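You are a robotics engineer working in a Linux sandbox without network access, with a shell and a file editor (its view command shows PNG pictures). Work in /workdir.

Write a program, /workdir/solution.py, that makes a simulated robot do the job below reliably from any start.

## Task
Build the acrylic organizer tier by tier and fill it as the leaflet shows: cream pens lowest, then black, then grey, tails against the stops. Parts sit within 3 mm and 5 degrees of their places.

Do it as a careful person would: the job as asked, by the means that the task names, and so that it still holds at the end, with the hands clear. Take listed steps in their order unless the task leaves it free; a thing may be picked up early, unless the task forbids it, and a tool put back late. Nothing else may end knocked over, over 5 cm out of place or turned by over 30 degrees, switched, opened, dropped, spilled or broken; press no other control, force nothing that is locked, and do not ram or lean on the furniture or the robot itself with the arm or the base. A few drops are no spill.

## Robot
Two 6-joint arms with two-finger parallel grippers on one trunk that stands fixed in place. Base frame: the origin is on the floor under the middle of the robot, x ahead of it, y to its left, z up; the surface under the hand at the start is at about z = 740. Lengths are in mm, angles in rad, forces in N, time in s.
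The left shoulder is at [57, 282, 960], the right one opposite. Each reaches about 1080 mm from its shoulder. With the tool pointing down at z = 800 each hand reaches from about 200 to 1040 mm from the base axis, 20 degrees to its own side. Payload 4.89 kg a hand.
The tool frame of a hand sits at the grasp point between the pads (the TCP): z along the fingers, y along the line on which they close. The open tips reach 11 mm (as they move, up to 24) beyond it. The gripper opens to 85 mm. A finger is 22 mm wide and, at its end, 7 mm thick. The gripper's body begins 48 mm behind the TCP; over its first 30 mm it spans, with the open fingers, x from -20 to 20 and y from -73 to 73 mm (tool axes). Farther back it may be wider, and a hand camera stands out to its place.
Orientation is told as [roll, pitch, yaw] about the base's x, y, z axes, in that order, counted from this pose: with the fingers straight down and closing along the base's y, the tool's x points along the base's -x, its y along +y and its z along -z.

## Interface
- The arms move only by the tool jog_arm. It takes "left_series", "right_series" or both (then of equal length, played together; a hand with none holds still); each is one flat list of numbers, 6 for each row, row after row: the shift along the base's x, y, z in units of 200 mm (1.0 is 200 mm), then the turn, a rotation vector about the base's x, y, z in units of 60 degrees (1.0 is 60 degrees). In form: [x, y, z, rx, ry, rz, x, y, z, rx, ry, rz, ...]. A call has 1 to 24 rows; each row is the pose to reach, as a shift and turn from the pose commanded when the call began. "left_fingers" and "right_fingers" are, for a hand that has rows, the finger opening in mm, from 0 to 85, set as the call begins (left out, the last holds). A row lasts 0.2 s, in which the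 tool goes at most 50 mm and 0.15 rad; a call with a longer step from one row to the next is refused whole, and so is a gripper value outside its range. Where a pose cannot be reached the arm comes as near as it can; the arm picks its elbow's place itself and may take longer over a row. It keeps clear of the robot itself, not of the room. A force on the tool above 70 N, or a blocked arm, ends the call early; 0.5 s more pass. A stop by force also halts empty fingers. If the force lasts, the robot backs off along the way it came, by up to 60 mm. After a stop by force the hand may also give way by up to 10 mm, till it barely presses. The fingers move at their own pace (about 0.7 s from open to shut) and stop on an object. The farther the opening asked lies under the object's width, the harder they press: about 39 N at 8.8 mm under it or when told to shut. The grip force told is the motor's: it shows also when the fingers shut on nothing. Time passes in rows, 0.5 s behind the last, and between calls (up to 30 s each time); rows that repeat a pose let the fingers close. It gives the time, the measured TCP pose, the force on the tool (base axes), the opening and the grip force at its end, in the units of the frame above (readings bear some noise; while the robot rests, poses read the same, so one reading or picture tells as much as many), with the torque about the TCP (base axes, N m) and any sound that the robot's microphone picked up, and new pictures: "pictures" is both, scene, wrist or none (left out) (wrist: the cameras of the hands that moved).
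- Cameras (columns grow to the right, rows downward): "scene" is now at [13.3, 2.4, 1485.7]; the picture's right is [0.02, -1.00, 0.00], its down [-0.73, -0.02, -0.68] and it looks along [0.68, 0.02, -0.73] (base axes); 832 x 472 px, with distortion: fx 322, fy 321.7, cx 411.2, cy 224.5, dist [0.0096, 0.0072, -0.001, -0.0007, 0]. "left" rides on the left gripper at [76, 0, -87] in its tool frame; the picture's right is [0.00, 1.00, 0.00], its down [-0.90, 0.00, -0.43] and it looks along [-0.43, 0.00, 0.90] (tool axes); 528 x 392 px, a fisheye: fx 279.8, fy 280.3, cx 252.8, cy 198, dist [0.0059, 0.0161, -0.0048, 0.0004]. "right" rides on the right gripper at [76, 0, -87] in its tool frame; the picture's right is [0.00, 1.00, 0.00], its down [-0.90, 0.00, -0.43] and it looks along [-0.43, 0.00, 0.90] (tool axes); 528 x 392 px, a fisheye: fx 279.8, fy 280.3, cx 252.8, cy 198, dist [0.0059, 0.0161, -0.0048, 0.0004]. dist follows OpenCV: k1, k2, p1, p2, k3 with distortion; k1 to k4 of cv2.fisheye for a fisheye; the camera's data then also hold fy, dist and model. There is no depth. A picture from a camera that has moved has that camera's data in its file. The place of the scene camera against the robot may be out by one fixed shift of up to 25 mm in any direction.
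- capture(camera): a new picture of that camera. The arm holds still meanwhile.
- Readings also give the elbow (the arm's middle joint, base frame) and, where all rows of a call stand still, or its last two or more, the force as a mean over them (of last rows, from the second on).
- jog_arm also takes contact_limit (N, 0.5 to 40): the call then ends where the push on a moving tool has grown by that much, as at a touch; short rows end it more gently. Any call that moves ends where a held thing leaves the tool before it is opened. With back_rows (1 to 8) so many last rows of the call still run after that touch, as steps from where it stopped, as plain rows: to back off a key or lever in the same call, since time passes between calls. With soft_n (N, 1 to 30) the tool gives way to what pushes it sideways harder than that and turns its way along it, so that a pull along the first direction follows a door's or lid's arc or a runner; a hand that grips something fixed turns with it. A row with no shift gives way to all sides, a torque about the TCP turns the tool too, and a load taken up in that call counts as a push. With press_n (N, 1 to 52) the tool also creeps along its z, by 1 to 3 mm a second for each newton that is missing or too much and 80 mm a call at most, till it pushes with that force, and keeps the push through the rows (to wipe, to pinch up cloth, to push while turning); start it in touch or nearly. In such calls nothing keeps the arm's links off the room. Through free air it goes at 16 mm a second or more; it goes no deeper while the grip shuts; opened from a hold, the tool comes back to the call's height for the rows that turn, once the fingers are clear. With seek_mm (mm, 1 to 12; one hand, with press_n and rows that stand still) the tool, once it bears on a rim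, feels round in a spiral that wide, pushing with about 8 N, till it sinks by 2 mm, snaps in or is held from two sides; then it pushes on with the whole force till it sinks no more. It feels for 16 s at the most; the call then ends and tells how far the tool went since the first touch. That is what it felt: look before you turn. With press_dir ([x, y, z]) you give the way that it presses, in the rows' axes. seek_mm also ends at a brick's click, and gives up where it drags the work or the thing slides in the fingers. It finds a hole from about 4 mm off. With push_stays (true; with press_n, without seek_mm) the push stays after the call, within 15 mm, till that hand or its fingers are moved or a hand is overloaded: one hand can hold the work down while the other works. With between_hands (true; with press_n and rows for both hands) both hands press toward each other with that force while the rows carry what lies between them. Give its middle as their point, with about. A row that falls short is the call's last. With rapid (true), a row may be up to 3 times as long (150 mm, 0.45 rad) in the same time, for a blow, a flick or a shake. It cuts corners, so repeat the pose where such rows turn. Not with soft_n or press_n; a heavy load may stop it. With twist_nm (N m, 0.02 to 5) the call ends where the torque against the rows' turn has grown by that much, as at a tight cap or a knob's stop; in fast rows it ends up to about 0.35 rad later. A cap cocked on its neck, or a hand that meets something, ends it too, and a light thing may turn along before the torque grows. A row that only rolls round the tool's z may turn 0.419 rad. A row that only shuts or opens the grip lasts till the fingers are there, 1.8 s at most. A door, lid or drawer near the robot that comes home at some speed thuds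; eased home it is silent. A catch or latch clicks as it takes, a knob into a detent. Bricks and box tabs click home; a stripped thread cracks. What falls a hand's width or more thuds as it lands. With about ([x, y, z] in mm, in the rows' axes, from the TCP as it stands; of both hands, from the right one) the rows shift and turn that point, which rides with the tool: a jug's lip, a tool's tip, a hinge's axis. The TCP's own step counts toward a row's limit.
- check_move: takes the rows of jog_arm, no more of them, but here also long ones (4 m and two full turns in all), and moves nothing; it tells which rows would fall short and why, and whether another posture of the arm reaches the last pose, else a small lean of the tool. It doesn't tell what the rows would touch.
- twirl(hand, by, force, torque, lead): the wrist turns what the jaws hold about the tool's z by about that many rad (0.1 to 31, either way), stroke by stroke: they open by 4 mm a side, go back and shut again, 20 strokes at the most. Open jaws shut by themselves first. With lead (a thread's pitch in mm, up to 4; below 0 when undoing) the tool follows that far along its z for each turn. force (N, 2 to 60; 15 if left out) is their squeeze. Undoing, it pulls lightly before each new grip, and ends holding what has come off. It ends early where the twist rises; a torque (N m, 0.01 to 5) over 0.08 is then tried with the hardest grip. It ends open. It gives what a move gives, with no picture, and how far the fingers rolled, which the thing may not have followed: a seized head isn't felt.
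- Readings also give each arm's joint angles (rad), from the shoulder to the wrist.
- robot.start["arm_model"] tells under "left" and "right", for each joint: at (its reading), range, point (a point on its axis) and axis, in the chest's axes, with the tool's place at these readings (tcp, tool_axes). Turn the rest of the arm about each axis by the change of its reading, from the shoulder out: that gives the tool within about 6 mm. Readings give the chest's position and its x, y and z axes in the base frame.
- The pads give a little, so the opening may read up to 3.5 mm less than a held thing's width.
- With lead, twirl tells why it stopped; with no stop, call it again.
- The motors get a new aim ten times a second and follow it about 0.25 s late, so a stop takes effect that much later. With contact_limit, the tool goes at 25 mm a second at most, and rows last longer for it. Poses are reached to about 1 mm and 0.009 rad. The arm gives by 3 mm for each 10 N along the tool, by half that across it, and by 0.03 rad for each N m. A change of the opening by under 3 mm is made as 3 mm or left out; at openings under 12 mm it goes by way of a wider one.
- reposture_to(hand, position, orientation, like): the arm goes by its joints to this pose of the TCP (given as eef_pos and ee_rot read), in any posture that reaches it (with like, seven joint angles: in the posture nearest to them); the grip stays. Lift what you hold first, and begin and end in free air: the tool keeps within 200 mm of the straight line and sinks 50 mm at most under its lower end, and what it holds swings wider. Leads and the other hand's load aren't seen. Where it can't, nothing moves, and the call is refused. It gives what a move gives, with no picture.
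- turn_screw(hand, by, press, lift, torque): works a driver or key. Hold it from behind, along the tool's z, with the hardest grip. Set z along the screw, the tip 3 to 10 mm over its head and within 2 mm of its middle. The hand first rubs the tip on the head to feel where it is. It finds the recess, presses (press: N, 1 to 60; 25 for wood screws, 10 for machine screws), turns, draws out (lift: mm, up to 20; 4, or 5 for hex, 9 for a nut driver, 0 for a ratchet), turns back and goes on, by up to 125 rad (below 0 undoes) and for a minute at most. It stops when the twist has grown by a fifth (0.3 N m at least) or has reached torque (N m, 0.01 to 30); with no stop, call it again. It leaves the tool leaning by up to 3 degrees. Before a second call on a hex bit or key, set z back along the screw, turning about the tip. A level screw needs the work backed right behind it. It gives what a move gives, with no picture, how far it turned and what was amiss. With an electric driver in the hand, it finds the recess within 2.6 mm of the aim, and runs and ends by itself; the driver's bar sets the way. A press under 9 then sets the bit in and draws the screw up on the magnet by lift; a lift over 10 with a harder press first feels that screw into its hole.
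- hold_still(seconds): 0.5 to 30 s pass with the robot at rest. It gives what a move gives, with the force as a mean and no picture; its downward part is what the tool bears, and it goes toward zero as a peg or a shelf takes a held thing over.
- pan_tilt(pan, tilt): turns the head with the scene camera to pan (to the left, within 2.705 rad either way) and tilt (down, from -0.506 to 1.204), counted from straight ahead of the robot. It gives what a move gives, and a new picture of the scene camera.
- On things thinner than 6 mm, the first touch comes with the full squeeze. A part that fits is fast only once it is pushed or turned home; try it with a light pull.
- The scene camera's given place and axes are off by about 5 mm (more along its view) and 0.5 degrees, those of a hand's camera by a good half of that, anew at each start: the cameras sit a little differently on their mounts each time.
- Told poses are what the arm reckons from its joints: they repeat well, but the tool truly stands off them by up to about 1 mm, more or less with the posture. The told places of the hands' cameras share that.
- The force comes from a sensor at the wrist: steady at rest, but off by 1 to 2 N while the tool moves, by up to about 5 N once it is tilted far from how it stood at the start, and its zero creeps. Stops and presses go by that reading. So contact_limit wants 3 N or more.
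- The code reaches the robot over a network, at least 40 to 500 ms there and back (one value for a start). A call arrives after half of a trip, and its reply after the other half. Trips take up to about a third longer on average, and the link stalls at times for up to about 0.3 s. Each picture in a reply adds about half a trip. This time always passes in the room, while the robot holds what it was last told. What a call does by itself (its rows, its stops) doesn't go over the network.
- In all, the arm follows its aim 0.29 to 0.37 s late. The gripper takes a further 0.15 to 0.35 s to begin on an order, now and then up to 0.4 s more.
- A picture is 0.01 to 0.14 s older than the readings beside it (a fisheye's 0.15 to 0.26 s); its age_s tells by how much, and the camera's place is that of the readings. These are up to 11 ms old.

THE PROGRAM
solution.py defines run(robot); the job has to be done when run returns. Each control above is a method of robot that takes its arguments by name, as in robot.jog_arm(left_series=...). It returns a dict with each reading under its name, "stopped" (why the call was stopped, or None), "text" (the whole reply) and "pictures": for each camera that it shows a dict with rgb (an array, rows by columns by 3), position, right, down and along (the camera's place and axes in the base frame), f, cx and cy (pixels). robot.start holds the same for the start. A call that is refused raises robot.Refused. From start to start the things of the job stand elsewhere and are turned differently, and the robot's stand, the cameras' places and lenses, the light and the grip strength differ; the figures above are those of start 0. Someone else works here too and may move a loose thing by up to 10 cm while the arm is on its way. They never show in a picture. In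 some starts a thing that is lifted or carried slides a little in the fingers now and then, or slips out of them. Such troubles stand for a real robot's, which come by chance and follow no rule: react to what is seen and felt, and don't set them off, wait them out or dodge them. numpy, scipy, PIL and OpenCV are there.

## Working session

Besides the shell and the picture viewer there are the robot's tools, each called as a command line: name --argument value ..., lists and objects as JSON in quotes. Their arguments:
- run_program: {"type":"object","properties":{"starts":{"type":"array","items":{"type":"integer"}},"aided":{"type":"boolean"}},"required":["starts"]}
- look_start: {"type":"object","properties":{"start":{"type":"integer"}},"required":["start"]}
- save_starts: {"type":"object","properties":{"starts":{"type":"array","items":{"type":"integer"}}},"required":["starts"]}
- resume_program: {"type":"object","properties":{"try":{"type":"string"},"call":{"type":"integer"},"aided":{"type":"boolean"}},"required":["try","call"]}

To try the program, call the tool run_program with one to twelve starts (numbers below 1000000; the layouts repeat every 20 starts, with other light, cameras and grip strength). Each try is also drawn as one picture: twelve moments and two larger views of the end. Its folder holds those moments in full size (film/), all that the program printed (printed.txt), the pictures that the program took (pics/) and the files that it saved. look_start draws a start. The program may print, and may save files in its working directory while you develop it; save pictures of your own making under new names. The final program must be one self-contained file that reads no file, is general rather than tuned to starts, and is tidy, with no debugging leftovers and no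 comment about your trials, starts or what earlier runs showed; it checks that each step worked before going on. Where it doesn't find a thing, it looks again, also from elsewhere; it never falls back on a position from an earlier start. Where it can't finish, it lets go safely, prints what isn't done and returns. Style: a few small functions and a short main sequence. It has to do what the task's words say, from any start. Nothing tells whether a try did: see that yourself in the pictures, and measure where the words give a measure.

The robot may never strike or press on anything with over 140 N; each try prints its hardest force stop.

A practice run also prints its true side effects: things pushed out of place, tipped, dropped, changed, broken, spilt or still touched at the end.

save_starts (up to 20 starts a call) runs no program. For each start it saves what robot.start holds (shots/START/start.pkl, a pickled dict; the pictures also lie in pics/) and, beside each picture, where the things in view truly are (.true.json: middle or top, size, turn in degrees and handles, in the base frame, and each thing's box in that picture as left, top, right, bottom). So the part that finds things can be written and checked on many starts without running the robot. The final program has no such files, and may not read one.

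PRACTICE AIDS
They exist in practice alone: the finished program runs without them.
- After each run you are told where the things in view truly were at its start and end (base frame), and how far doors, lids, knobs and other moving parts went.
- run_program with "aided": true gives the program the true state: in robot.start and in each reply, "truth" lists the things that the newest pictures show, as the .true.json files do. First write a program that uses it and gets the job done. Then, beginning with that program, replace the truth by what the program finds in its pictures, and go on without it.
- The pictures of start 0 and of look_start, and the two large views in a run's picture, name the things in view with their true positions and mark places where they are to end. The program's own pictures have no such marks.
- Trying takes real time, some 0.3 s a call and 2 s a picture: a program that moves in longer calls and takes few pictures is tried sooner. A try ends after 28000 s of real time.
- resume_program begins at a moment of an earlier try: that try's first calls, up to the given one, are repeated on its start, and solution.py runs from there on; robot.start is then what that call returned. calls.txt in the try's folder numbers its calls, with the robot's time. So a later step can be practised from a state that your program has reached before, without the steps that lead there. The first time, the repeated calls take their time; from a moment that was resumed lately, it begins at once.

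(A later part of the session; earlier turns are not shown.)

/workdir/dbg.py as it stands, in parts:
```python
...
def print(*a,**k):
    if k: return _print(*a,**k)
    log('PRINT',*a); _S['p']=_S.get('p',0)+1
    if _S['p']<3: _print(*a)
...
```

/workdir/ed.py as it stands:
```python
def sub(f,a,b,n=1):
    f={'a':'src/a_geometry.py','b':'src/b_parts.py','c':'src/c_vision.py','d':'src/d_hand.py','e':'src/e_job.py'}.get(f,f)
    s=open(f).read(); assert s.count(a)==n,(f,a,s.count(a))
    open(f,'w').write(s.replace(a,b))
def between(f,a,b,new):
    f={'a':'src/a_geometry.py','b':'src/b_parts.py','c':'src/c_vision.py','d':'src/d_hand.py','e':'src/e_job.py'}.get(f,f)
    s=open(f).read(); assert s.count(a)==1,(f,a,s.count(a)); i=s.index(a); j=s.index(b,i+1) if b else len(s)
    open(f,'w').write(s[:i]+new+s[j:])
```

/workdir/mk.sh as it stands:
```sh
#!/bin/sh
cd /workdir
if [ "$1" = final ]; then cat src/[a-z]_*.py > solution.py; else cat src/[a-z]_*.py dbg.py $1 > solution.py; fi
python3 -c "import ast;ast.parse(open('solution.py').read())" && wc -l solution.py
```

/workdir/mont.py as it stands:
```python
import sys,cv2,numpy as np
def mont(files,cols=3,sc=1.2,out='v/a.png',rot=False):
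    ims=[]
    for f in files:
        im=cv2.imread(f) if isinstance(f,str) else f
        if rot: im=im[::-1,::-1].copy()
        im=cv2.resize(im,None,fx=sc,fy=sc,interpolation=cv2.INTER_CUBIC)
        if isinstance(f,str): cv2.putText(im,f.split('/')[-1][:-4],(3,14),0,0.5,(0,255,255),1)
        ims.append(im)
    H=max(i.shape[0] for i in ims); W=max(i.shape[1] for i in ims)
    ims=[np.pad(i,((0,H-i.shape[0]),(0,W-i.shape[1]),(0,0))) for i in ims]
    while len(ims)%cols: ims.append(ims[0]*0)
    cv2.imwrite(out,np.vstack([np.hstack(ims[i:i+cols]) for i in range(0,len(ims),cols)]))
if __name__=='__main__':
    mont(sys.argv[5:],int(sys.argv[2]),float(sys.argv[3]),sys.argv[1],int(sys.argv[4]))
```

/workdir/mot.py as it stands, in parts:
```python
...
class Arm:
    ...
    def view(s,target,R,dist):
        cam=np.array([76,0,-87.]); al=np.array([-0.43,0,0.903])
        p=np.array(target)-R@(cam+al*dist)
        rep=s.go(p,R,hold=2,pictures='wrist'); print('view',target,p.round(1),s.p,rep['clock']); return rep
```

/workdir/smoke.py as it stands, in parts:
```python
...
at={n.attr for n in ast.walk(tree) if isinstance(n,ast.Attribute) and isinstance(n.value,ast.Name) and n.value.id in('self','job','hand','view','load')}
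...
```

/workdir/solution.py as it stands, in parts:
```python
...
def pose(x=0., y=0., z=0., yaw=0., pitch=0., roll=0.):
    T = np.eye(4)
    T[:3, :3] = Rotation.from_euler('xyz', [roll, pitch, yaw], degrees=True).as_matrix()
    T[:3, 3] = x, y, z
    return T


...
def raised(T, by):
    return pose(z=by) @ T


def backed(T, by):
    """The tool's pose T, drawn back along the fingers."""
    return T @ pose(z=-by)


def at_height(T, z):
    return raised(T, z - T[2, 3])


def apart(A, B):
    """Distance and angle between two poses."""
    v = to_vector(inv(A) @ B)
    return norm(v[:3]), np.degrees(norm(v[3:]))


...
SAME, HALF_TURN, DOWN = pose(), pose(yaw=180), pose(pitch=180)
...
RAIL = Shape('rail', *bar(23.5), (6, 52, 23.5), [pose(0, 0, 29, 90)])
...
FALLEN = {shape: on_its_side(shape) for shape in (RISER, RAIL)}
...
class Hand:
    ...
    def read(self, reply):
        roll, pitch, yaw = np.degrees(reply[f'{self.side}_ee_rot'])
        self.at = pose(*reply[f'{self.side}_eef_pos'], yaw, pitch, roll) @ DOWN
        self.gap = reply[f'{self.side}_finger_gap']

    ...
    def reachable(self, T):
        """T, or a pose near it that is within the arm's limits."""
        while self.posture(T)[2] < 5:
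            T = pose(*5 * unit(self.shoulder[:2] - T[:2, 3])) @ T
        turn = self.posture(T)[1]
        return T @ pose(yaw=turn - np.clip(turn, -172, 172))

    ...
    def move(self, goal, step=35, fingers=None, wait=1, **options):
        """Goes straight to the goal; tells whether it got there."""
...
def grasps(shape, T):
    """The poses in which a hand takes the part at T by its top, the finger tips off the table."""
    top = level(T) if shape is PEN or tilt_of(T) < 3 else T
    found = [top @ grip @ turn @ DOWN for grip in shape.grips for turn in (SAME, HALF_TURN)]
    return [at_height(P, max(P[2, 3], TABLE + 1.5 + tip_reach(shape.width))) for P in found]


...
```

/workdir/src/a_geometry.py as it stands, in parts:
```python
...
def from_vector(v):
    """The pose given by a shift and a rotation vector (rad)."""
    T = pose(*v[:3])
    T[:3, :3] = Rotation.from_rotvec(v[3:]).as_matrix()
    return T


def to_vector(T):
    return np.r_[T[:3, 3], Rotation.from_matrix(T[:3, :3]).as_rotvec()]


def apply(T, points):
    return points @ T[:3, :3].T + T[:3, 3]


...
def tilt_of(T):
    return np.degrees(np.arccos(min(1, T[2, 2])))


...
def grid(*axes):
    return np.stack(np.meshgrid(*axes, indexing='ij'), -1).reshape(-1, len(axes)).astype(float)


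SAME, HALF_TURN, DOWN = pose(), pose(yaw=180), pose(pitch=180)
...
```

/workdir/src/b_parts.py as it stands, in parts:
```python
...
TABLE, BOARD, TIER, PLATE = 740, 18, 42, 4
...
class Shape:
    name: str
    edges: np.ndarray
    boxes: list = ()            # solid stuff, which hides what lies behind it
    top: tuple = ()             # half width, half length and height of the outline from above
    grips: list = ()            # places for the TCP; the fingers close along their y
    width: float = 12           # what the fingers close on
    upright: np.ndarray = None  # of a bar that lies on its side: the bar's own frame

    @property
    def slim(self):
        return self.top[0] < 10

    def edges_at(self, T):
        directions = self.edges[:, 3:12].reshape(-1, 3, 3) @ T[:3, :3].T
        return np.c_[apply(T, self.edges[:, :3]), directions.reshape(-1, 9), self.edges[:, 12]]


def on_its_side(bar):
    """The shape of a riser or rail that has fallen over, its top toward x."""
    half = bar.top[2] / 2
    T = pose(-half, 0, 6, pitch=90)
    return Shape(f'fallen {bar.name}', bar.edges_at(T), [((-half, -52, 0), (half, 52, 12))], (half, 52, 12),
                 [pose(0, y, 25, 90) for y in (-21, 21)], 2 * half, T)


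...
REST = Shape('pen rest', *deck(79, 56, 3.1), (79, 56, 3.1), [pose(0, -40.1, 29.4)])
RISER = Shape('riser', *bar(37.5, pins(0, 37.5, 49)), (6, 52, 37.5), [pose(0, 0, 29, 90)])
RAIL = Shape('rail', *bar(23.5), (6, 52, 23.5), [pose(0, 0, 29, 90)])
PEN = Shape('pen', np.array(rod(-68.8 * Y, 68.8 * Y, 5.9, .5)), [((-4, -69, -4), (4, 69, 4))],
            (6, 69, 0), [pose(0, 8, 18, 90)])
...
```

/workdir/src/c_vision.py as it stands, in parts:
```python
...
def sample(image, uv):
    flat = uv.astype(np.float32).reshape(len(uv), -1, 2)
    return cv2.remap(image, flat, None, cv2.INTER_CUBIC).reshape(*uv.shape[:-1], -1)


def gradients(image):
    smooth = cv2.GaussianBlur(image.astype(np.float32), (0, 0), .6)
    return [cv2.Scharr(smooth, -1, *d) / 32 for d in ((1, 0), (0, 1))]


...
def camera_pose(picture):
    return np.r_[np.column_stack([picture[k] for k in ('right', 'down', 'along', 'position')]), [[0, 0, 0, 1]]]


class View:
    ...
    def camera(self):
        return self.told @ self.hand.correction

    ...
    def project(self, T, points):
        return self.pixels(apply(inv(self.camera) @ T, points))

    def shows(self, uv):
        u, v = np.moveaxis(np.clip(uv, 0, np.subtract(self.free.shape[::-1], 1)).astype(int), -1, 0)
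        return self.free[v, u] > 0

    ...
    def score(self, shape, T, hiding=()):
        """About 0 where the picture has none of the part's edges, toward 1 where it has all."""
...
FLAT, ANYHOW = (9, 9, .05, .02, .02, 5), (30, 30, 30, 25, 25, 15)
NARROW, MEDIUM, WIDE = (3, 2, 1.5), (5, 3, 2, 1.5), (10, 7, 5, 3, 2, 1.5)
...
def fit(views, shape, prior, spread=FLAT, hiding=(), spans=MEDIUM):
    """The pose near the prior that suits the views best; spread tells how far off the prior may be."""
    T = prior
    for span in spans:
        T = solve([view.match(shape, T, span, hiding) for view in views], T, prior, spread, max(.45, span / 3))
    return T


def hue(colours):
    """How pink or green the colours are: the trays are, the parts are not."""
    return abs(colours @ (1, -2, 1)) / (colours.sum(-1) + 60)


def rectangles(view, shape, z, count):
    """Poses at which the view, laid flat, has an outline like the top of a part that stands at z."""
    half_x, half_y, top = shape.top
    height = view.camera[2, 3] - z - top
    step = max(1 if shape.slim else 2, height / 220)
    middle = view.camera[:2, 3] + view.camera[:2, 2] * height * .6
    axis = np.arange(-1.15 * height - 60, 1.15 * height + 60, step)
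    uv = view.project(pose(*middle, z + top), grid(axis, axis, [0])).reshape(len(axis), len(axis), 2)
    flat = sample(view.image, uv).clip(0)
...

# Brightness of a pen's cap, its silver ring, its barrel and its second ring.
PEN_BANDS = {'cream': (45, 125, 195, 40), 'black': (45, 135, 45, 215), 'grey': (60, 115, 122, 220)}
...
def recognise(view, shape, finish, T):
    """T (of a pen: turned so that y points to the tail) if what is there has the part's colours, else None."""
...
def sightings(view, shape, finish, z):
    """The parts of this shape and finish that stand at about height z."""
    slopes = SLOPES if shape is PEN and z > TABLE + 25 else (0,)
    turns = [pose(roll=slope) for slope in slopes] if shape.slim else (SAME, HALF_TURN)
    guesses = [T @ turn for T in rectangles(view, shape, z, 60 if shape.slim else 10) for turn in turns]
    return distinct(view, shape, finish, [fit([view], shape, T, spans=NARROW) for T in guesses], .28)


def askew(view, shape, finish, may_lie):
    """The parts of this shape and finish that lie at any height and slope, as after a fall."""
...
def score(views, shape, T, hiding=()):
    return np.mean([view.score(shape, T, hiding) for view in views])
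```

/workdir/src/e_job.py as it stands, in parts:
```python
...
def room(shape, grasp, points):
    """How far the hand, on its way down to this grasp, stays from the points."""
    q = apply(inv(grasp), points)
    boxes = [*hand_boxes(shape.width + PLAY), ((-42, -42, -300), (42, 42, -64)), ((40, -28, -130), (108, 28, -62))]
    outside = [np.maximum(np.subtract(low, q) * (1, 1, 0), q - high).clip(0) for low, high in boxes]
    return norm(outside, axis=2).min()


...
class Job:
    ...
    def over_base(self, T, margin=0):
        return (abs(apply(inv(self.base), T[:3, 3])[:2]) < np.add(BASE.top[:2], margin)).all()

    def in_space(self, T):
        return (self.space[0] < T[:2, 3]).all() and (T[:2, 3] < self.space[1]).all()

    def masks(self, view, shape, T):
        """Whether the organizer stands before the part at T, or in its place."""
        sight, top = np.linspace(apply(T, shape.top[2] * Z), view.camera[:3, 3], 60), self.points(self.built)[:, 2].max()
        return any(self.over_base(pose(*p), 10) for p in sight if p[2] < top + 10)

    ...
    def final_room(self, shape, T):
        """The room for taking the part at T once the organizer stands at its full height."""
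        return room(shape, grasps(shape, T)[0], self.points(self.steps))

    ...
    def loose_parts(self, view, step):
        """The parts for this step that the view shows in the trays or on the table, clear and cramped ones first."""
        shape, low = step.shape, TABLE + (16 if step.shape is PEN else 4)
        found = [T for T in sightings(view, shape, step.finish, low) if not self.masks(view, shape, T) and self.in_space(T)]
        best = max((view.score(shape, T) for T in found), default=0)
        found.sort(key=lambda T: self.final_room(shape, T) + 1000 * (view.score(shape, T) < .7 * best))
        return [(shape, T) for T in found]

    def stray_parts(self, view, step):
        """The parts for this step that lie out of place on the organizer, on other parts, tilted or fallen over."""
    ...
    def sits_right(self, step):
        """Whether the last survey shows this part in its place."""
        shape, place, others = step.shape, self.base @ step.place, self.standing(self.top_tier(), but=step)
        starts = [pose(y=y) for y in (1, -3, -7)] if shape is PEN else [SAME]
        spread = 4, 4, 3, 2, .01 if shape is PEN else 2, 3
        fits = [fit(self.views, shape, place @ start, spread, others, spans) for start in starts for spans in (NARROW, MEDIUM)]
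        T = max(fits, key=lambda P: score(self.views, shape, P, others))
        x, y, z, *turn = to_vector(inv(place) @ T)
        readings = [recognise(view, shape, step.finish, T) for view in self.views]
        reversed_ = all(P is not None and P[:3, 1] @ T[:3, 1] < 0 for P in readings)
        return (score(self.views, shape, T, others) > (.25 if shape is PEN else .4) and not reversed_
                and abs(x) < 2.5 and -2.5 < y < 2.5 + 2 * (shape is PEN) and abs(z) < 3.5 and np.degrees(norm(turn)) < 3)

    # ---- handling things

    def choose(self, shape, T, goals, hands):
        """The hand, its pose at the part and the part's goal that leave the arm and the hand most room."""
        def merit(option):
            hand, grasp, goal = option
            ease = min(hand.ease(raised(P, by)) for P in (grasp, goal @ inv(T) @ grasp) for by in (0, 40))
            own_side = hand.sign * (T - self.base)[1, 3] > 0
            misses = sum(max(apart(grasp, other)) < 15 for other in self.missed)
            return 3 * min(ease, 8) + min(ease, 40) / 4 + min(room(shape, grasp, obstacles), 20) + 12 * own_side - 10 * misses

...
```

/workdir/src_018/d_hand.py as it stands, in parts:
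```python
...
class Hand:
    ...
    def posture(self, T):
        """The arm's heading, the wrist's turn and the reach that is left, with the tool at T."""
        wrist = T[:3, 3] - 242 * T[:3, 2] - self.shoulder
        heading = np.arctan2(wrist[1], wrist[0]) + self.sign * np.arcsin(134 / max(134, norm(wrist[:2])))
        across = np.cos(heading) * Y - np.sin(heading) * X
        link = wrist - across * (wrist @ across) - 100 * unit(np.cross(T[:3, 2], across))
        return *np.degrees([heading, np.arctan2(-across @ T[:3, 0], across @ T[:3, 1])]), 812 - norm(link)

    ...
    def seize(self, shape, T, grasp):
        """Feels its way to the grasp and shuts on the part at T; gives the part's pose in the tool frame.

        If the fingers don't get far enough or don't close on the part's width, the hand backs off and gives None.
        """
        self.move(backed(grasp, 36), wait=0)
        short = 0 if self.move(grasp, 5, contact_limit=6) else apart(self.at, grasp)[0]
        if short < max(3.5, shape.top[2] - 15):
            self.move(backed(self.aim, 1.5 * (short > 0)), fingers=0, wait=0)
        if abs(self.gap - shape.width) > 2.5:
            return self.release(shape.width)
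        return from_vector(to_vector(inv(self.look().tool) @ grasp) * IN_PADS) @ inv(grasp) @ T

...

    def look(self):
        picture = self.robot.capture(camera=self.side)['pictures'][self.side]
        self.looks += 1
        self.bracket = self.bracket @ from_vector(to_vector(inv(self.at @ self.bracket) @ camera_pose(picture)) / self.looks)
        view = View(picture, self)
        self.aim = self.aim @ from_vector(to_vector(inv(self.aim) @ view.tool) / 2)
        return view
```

```bash
cd /workdir && python3 -c "
from mont import mont
import cv2,glob
f=sorted(glob.glob('runs/021_start3012/pics/*left.png')); print(f)
mont([cv2.imread(x) for x in f[-2:]],2,1)"
```

```text
['runs/021_start3012/pics/659_left.png', 'runs/021_start3012/pics/665_left.png']
```

View /workdir/v/a.png

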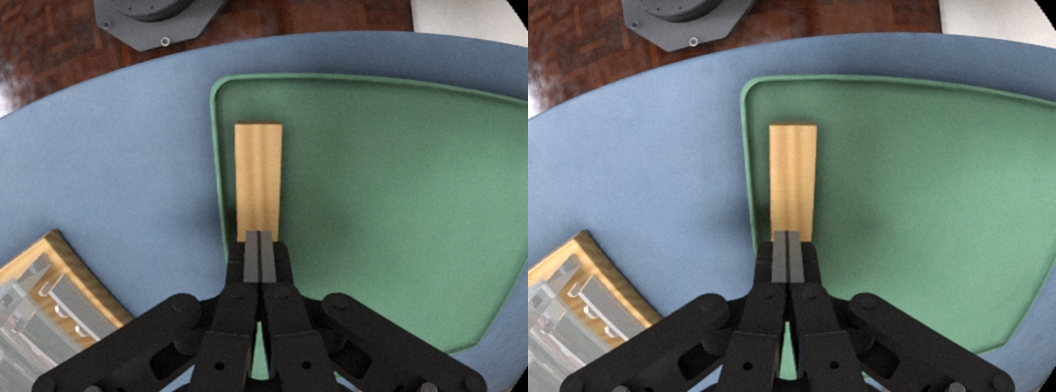

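```bash
cd /workdir && cat > tdrag.py <<'E'

def run(robot):
    class H(Hand):
        def __init__(s,robot):
            s.robot,s.side=robot,'left'; s.shoulder=np.array([57,282,960.]); s.sign=1; s.read(robot.start); s.aim=s.at; s.looks=1; s.correction=SAME
    h=H(robot); print(h.at[:3,3],h.gap)
    def shot():
        robot.capture(camera='left')
    T=pose(441.5,229.5,744.5,81.5)
    G=min(grasps(FALLEN[RAIL],T),key=lambda g:sum(apart(g,h.at)))
    h.move(raised(G,36),fingers=31.5)
    print(h.move(G,5,contact_limit=6),h.at[:3,3],G[2,3])
    h.move(backed(h.aim,1.5),fingers=0,wait=0); print(h.gap); shot()
    print(h.move(backed(h.aim,40),10,wait=0),h.gap); shot()
    held=inv(raised(G,5))@T
    offer=pose(500,150,950,roll=-45)@pose(yaw=-90)
    for turn in (SAME,HALF_TURN):
        print(h.move(at_height(h.aim,950)),h.move(h.reachable(offer@turn@inv(held))),h.gap); shot()
E
cat src/[a-z]_*.py tdrag.py > solution.py
```

```text
(no output)
```

resume_program --try "020_start3012" --call 602

```text
start 3012: the program ran to its end; ended at 1626 s after 14 calls; force stops 0; side effects: org rail2a is still touched; picture: runs/022_start3012/film.png
truly, at the start (base frame, mm): organizer base middle [539.0, 38.0, 760.0], turned 19.0 degrees; sign pen middle [472.0, -195.0, 756.0], turned 90.0 degrees; sign pen middle [628.0, -112.0, 756.0], turned -90.0 degrees; sign pen middle [627.0, -252.0, 756.0], turned 90.0 degrees; sign pen middle [472.0, -139.0, 756.0], turned 90.0 degrees; acrylic riser middle [449.0, 309.0, 769.0], turned -96.0 degrees; acrylic riser middle [585.0, 295.0, 769.0], turned -96.0 degrees; acrylic pen rest middle [461.0, 417.0, 757.0], turned -96.0 degrees; technical pen middle [472.0, -111.0, 756.0], turned 90.0 degrees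; technical pen middle [628.0, -168.0, 756.0], turned 90.0 degrees; technical pen middle [472.0, -223.0, 756.0], turned -90.0 degrees; technical pen middle [628.0, -224.0, 756.0], turned 90.0 degrees; acrylic riser middle [446.0, 273.0, 769.0], turned -96.0 degrees; acrylic riser middle [581.0, 259.0, 769.0], turned -96.0 degrees; acrylic pen rest middle [596.0, 402.0, 757.0], turned -96.0 degrees; calligraphy pen middle [472.0, -167.0, 756.0], turned 90.0 degrees
truly, at the end (base frame, mm): organizer base middle [539.0, 38.0, 760.0], turned 19.0 degrees; sign pen middle [472.0, -195.0, 756.0], turned 90.0 degrees; sign pen middle [628.0, -112.0, 756.0], turned -90.0 degrees; sign pen middle [627.0, -252.0, 756.0], turned 90.0 degrees; sign pen middle [472.0, -139.0, 756.0], turned 90.0 degrees; acrylic riser middle [473.0, 15.0, 825.0], turned 19.0 degrees; acrylic riser middle [606.0, 60.0, 783.0], turned -161.0 degrees; acrylic pen rest middle [539.0, 37.0, 851.0], turned 19.0 degrees; technical pen middle [472.0, -111.0, 756.0], turned 90.0 degrees; technical pen middle [628.0, -168.0, 756.0], turned 90.0 degrees; technical pen middle [472.0, -223.0, 756.0], turned -90.0 degrees; technical pen middle [628.0, -224.0, 756.0], turned 90.0 degrees; acrylic riser middle [606.0, 60.0, 825.0], turned 19.0 degrees; acrylic riser middle [473.0, 16.0, 783.0], turned -161.0 degrees; acrylic pen rest middle [539.0, 38.0, 809.0], turned 19.0 degrees; calligraphy pen middle [472.0, -167.0, 756.0], turned 90.0 degrees
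[462.2 226.1 819.4] 38.8
False [462.8 226.5 774.3] 769.5
23.9
True 23.9
True True 23.9
True True 23.9
```

```bash
cd /workdir && python3 -c "
from mont import mont
import cv2,glob
f=sorted(glob.glob('runs/022_start3012/pics/*left.png')); print(f)
mont([cv2.imread(x) for x in f[-4:]],4,.7)"
```

```text
['runs/022_start3012/pics/662_left.png', 'runs/022_start3012/pics/664_left.png', 'runs/022_start3012/pics/668_left.png', 'runs/022_start3012/pics/672_left.png']
```

View /workdir/v/a.png

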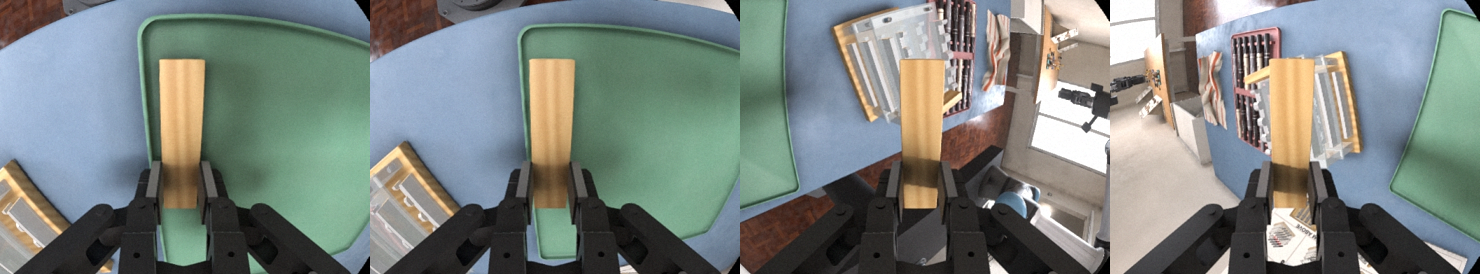

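```bash
cd /workdir && python3 - <<'E'
from ed import *
sub('b',"""    width: float = 12           # what the fingers close on
""","""    spare: float = 3.5          # how far short of those places the fingers may stop
    width: float = 12           # what the fingers close on
""")
sub('b',"for y in (-21, 21)], 2 * half, T)","for y in (-21, 21)], 6, 2 * half, T)")
sub('b',"(6, 52, 37.5), [pose(0, 0, 29, 90)])","(6, 52, 37.5), [pose(0, 0, 29, 90)], 20)")
sub('b',"(6, 52, 23.5), [pose(0, 0, 29, 90)])","(6, 52, 23.5), [pose(0, 0, 29, 90)], 8.5)")
sub('d',"if short < max(3.5, shape.top[2] - 15):","if short < shape.spare:")
E
python3 smoke.py | tail -2; cat src/[a-z]_*.py | awk 'length>120{print length": "$0}'; sed -n '/^class Job/,/# ---- getting about/p' src/e_job.py
```

```text
undefined set() unused {'run', '__init__'}
attrs? set()
122:     return np.array(edges), [((-52, y0, z), (52, y1, z + h)) for y0, y1, h in ((-46, -34, 15), (23, 29, 6), (50, 56, 22))]
124:     return [np.sort(np.multiply(box, (1, s, 1)), 0) for box in finger for s in (1, -1)] + [((-32, -38, -90), (32, 38, -64))]
126:     features = np.pad(cv2.GaussianBlur(features.astype(np.float32), (0, 0), .7), ((margin, margin), (margin, margin), (0, 0)))
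126:         for points, weight in ((sides, edge), (ends, -edge), (inside, -tinted / len(inside)), (around, tinted / len(around))):
121:     guesses = [T @ turn @ slope for layer in layers for T in layer[:6] for turn in (SAME, HALF_TURN) for slope in slopes]
125:         self.bracket = self.bracket @ from_vector(to_vector(inv(self.at @ self.bracket) @ camera_pose(picture)) / self.looks)
121:         sight, top = np.linspace(apply(T, shape.top[2] * Z), view.camera[:3, 3], 60), self.points(self.built)[:, 2].max()
124:         found = [T for T in sightings(view, shape, step.finish, low) if not self.masks(view, shape, T) and self.in_space(T)]
125:             found += [(shape, T) for T in askew(view, shape, finish, self.may_lie) if tilt_of(T) > 4 or T[2, 3] > TABLE + 15]
150:             if bare.mean() > .99 and self.final_room(shape, spot) > 50 and self.in_space(spot) and self.hand.posture(raised(spot, 150) @ DOWN)[2] > 0:
127:         fits = [fit(self.views, shape, place @ start, spread, others, spans) for start in starts for spans in (NARROW, MEDIUM)]
121:                 and abs(x) < 2.5 and -2.5 < y < 2.5 + 2 * (shape is PEN) and abs(z) < 3.5 and np.degrees(norm(turn)) < 3)
126:             return 3 * min(ease, 8) + min(ease, 40) / 4 + min(room(shape, grasp, obstacles), 20) + 12 * own_side - 10 * misses
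126:                 for shape, guess in (self.stray_parts(view, step)[:3] if thorough else []) + self.loose_parts(view, step)[:4]:
129:             cramped = [T for _, T in self.loose_parts(view, step) if self.final_room(RAIL, T) < 15 and view.score(RAIL, T) > .45]
class Job:
    def __init__(self, robot):
        self.hands = Hand(robot, 'left'), Hand(robot, 'right')
        self.steps, self.built = leaflet(), [Step(BASE, 'wood', SAME)]
        self.hand, self.load, self.base, self.space, self.views = None, None, None, None, []
        self.last_seen, self.astray, self.missed = {}, set(), []

    # ---- what is built so far

    def left_to_do(self):
        return [step for step in self.steps if step not in self.built]

    def top_tier(self):
        """The highest deck and the parts that stand on it."""
        return self.built[max(i for i, step in enumerate(self.built) if step.shape in (BASE, REST)):]

    def standing(self, steps, but=None):
        return [(step.shape, self.base @ step.place) for step in steps if step is not but]

    def points(self, steps):
        return np.vstack([apply(T, shape.edges[:, :3]) for shape, T in self.standing(steps)])

    def ceiling(self):
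        """The height above which nothing is in the way."""
        return max(TABLE + 70, self.points(self.built)[:, 2].max() + 20 if self.base is not None else 0)

    def over_base(self, T, margin=0):
        return (abs(apply(inv(self.base), T[:3, 3])[:2]) < np.add(BASE.top[:2], margin)).all()

    def in_space(self, T):
        return (self.space[0] < T[:2, 3]).all() and (T[:2, 3] < self.space[1]).all()

    def masks(self, view, shape, T):
        """Whether the organizer stands before the part at T, or in its place."""
        sight, top = np.linspace(apply(T, shape.top[2] * Z), view.camera[:3, 3], 60), self.points(self.built)[:, 2].max()
        return any(self.over_base(pose(*p), 10) for p in sight if p[2] < top + 10)

    def may_lie(self, shape, T):
        """Whether a loose part can lie at T: within reach from above, and not where one is built in."""
        deck = self.top_tier()[0]
        lowest = TABLE + (deck.place[2, 3] + deck.shape.top[2] if self.over_base(T) else 0) - 5
        highest = self.ceiling() if self.over_base(T, 40) else TABLE + 70
        built_in = any(other is shape and (abs(apply(inv(P), T[:3, 3])) < (7, 40, 25)).all()
                       and abs(wrap(2 * (yaw_of(T) - yaw_of(P)))) < 12 for other, P in self.standing(self.built))
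        return self.in_space(T) and lowest < T[2, 3] < highest and tilt_of(T) < 47 and not built_in

    def final_room(self, shape, T):
        """The room for taking the part at T once the organizer stands at its full height."""
        return room(shape, grasps(shape, T)[0], self.points(self.steps))

    # ---- getting about
```

```bash
cd /workdir && python3 - <<'E'
from ed import *
sub('b',"""    return np.array(edges), [((-52, y0, z), (52, y1, z + h)) for y0, y1, h in ((-46, -34, 15), (23, 29, 6), (50, 56, 22))]
""","""    walls = (-46, -34, 15), (23, 29, 6), (50, 56, 22)
    return np.array(edges), [((-52, y0, z), (52, y1, z + height)) for y0, y1, height in walls]
""")
sub('c',"""    return [np.sort(np.multiply(box, (1, s, 1)), 0) for box in finger for s in (1, -1)] + [((-32, -38, -90), (32, 38, -64))]
""","""    body = (-32, -38, -90), (32, 38, -64)
    return [body] + [np.sort(np.multiply(box, (1, side, 1)), 0) for box in finger for side in (1, -1)]
""")
between('c',"def rectangles(","# Brightness of a pen",'''def edge_map(view, z, middle, axis):
    """The view laid flat at height z; for each place the doubled direction of its edge, and its hue."""
    uv = view.project(pose(*middle, z), grid(axis, axis, [0])).reshape(len(axis), len(axis), 2)
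    flat = sample(view.image, uv).clip(0)
    gx, gy = gradients(flat)
    turn = ((gy + 1j * gx) ** 2).sum(2) / ((gx ** 2 + gy ** 2).sum(2) + view.grain ** 2)
    features = np.dstack([turn.real, turn.imag, np.minimum(hue(flat) / .08, 1)]) * view.shows(uv)[..., None]
    return cv2.GaussianBlur(features.astype(np.float32), (0, 0), .7)


def template(shape, yaw, step):
    """What the edge map holds around the top of a part that is turned to yaw."""
    half_x, half_y, _ = shape.top
    along, across = np.arange(-half_y, half_y, .5), np.arange(-half_x, half_x, .25)
    sides, ends = grid((-half_x, half_x), along, [0]), grid(across, (-half_y, half_y), [0])
    inside = grid((-3, 0, 3), along, [0])
    around = np.r_[sides + 3 * X * np.sign(sides), ends + 3 * Y * np.sign(ends)]
    edge, tint = pose(yaw=2 * yaw)[:3, 0] / len(around), .5 * shape.slim * Z
    margin = int(np.hypot(half_x + 3, half_y + 3) / step) + 2
    weights = np.zeros((2 * margin + 1, 2 * margin + 1, 3), np.float32)
    for points, weight in ((sides, edge), (ends, -edge), (inside, -tint / len(inside)), (around, tint / len(around))):
        i, j, _ = np.rint(apply(pose(yaw=yaw), points) / step + margin).astype(int).T
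        np.add.at(weights, (i, j), weight)
    return weights


def rectangles(view, shape, z, count):
    """Poses at which the view has an outline like the top of a part that stands at z."""
    height = view.camera[2, 3] - z - shape.top[2]
    step = max(1 if shape.slim else 2, height / 220)
    middle = view.camera[:2, 3] + view.camera[:2, 2] * height * .6
    axis = np.arange(-1.15 * height - 60, 1.15 * height + 60, step)
    features = edge_map(view, z + shape.top[2], middle, axis)
    best, best_yaw = np.zeros((2, len(axis), len(axis)))
    for yaw in np.arange(0, 180, 2.5):
        weights = template(shape, yaw, step)
        padded = cv2.copyMakeBorder(features, *[len(weights) // 2] * 4, cv2.BORDER_CONSTANT)
        response = cv2.matchTemplate(padded, weights, cv2.TM_CCORR)
        best, best_yaw = np.maximum(best, response), np.where(response > best, yaw, best_yaw)
    peaks = np.argwhere((best == cv2.dilate(best, np.ones((7, 7)))) & (best > .22))
    peaks = sorted(map(tuple, peaks), key=lambda k: -best[k])
    return [pose(*(middle + axis[list(k)]), z, best_yaw[k]) for k in peaks[:count]]


''')
sub('c',"""    guesses = [T @ turn @ slope for layer in layers for T in layer[:6] for turn in (SAME, HALF_TURN) for slope in slopes]
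    fits = [fit([view], shape, T, ANYHOW, spans=WIDE) for T in guesses]
""","""    places = [T @ turn for layer in layers for T in layer[:6] for turn in (SAME, HALF_TURN)]
    fits = [fit([view], shape, T @ slope, ANYHOW, spans=WIDE) for T in places for slope in slopes]
""")
sub('d',"""    def look(self):
        picture = self.robot.capture(camera=self.side)['pictures'][self.side]
        self.looks += 1
        self.bracket = self.bracket @ from_vector(to_vector(inv(self.at @ self.bracket) @ camera_pose(picture)) / self.looks)
""","""    def look(self):
        \"\"\"Takes a picture; the camera's place in it also tells the tool's pose more finely than the readings do.\"\"\"
        picture = self.robot.capture(camera=self.side)['pictures'][self.side]
        self.looks += 1
        difference = to_vector(inv(self.at @ self.bracket) @ camera_pose(picture))
        self.bracket = self.bracket @ from_vector(difference / self.looks)
""")
sub('e',"""        sight, top = np.linspace(apply(T, shape.top[2] * Z), view.camera[:3, 3], 60), self.points(self.built)[:, 2].max()
        return any(self.over_base(pose(*p), 10) for p in sight if p[2] < top + 10)
""","""        sight, top = np.linspace(apply(T, shape.top[2] * Z), view.camera[:3, 3], 60), self.top()
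        return any(self.over_base(pose(*p), 10) for p in sight if p[2] < top + 10)
""")
sub('e',"""    def ceiling(self):
        \"\"\"The height above which nothing is in the way.\"\"\"
        return max(TABLE + 70, self.points(self.built)[:, 2].max() + 20 if self.base is not None else 0)
""","""    def top(self):
        return TABLE if self.base is None else self.points(self.built)[:, 2].max()

    def ceiling(self):
        \"\"\"The height above which nothing is in the way.\"\"\"
        return max(TABLE + 70, self.top() + 20)
""")
sub('e',"""        shape, low = step.shape, TABLE + (16 if step.shape is PEN else 4)
        found = [T for T in sightings(view, shape, step.finish, low) if not self.masks(view, shape, T) and self.in_space(T)]
""","""        shape = step.shape
        found = sightings(view, shape, step.finish, TABLE + (16 if shape is PEN else 4))
        found = [T for T in found if self.in_space(T) and not self.masks(view, shape, T)]
""")
sub('e',"""            found += [(shape, T) for T in askew(view, shape, finish, self.may_lie) if tilt_of(T) > 4 or T[2, 3] > TABLE + 15]
""","""            anywhere = askew(view, shape, finish, self.may_lie)
            found += [(shape, T) for T in anywhere if tilt_of(T) > 4 or T[2, 3] > TABLE + 15]
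""")
sub('e',"""            if bare.mean() > .99 and self.final_room(shape, spot) > 50 and self.in_space(spot) and self.hand.posture(raised(spot, 150) @ DOWN)[2] > 0:
""","""            in_reach = self.in_space(spot) and self.hand.posture(raised(spot, 150) @ DOWN)[2] > 0
            if in_reach and bare.mean() > .99 and self.final_room(shape, spot) > 50:
""")
between('e',"        starts = [pose(y=y) for y in (1, -3, -7)]","    # ---- handling things",'''        starts = [place @ pose(y=y) for y in (1, -3, -7)] if shape is PEN else [place]
        spread = 4, 4, 3, 2, .01 if shape is PEN else 2, 3
        fits = [fit(self.views, shape, start, spread, others, spans) for start in starts for spans in (NARROW, MEDIUM)]
        T = max(fits, key=lambda P: score(self.views, shape, P, others))
        x, y, z, *turn = to_vector(inv(place) @ T)
        readings = [recognise(view, shape, step.finish, T) for view in self.views]
        backward = all(P is not None and P[:3, 1] @ T[:3, 1] < 0 for P in readings)
        near = abs(x) < 2.5 and -2.5 < y < 2.5 + 2 * (shape is PEN) and abs(z) < 3.5 and np.degrees(norm(turn)) < 3
        return near and not backward and score(self.views, shape, T, others) > (.25 if shape is PEN else .4)

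''')
sub('e',"""            own_side = hand.sign * (T - self.base)[1, 3] > 0
""","""            clearance = min(room(shape, grasp, obstacles), 20)
            own_side = hand.sign * (T - self.base)[1, 3] > 0
""")
sub('e',"+ min(room(shape, grasp, obstacles), 20) + 12 * own_side","+ clearance + 12 * own_side")
sub('e',"""                for shape, guess in (self.stray_parts(view, step)[:3] if thorough else []) + self.loose_parts(view, step)[:4]:
""","""                strays = self.stray_parts(view, step) if thorough else []
                for shape, guess in strays[:3] + self.loose_parts(view, step)[:4]:
""")
sub('e',"""            cramped = [T for _, T in self.loose_parts(view, step) if self.final_room(RAIL, T) < 15 and view.score(RAIL, T) > .45]
""","""            rails = [T for _, T in self.loose_parts(view, step) if view.score(RAIL, T) > .45]
            cramped = [T for T in rails if self.final_room(RAIL, T) < 15]
""")
E
python3 smoke.py; cat src/[a-z]_*.py | awk 'length>120{print length": "$0}'
```

```text
base [566.77, 161.95, 747.35, 0.31, -0.45, -89.42]
rail [(664, 296, 0.72), (525, 296, 0.61)] 3.9
riser [(665, 333, 0.74), (526, 369, 0.72), (665, 369, 0.7), (526, 333, 0.63)] 4.2
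pen rest [(526, 478, 0.55), (664, 478, 0.54)] 2.1
pen [] 5.0
undefined set() unused {'run', '__init__'}
attrs? set()
```

```bash
cd /workdir && ./mk.sh final && rm -rf src_023 && cp -r src src_023
```

```text
1086 solution.py
```

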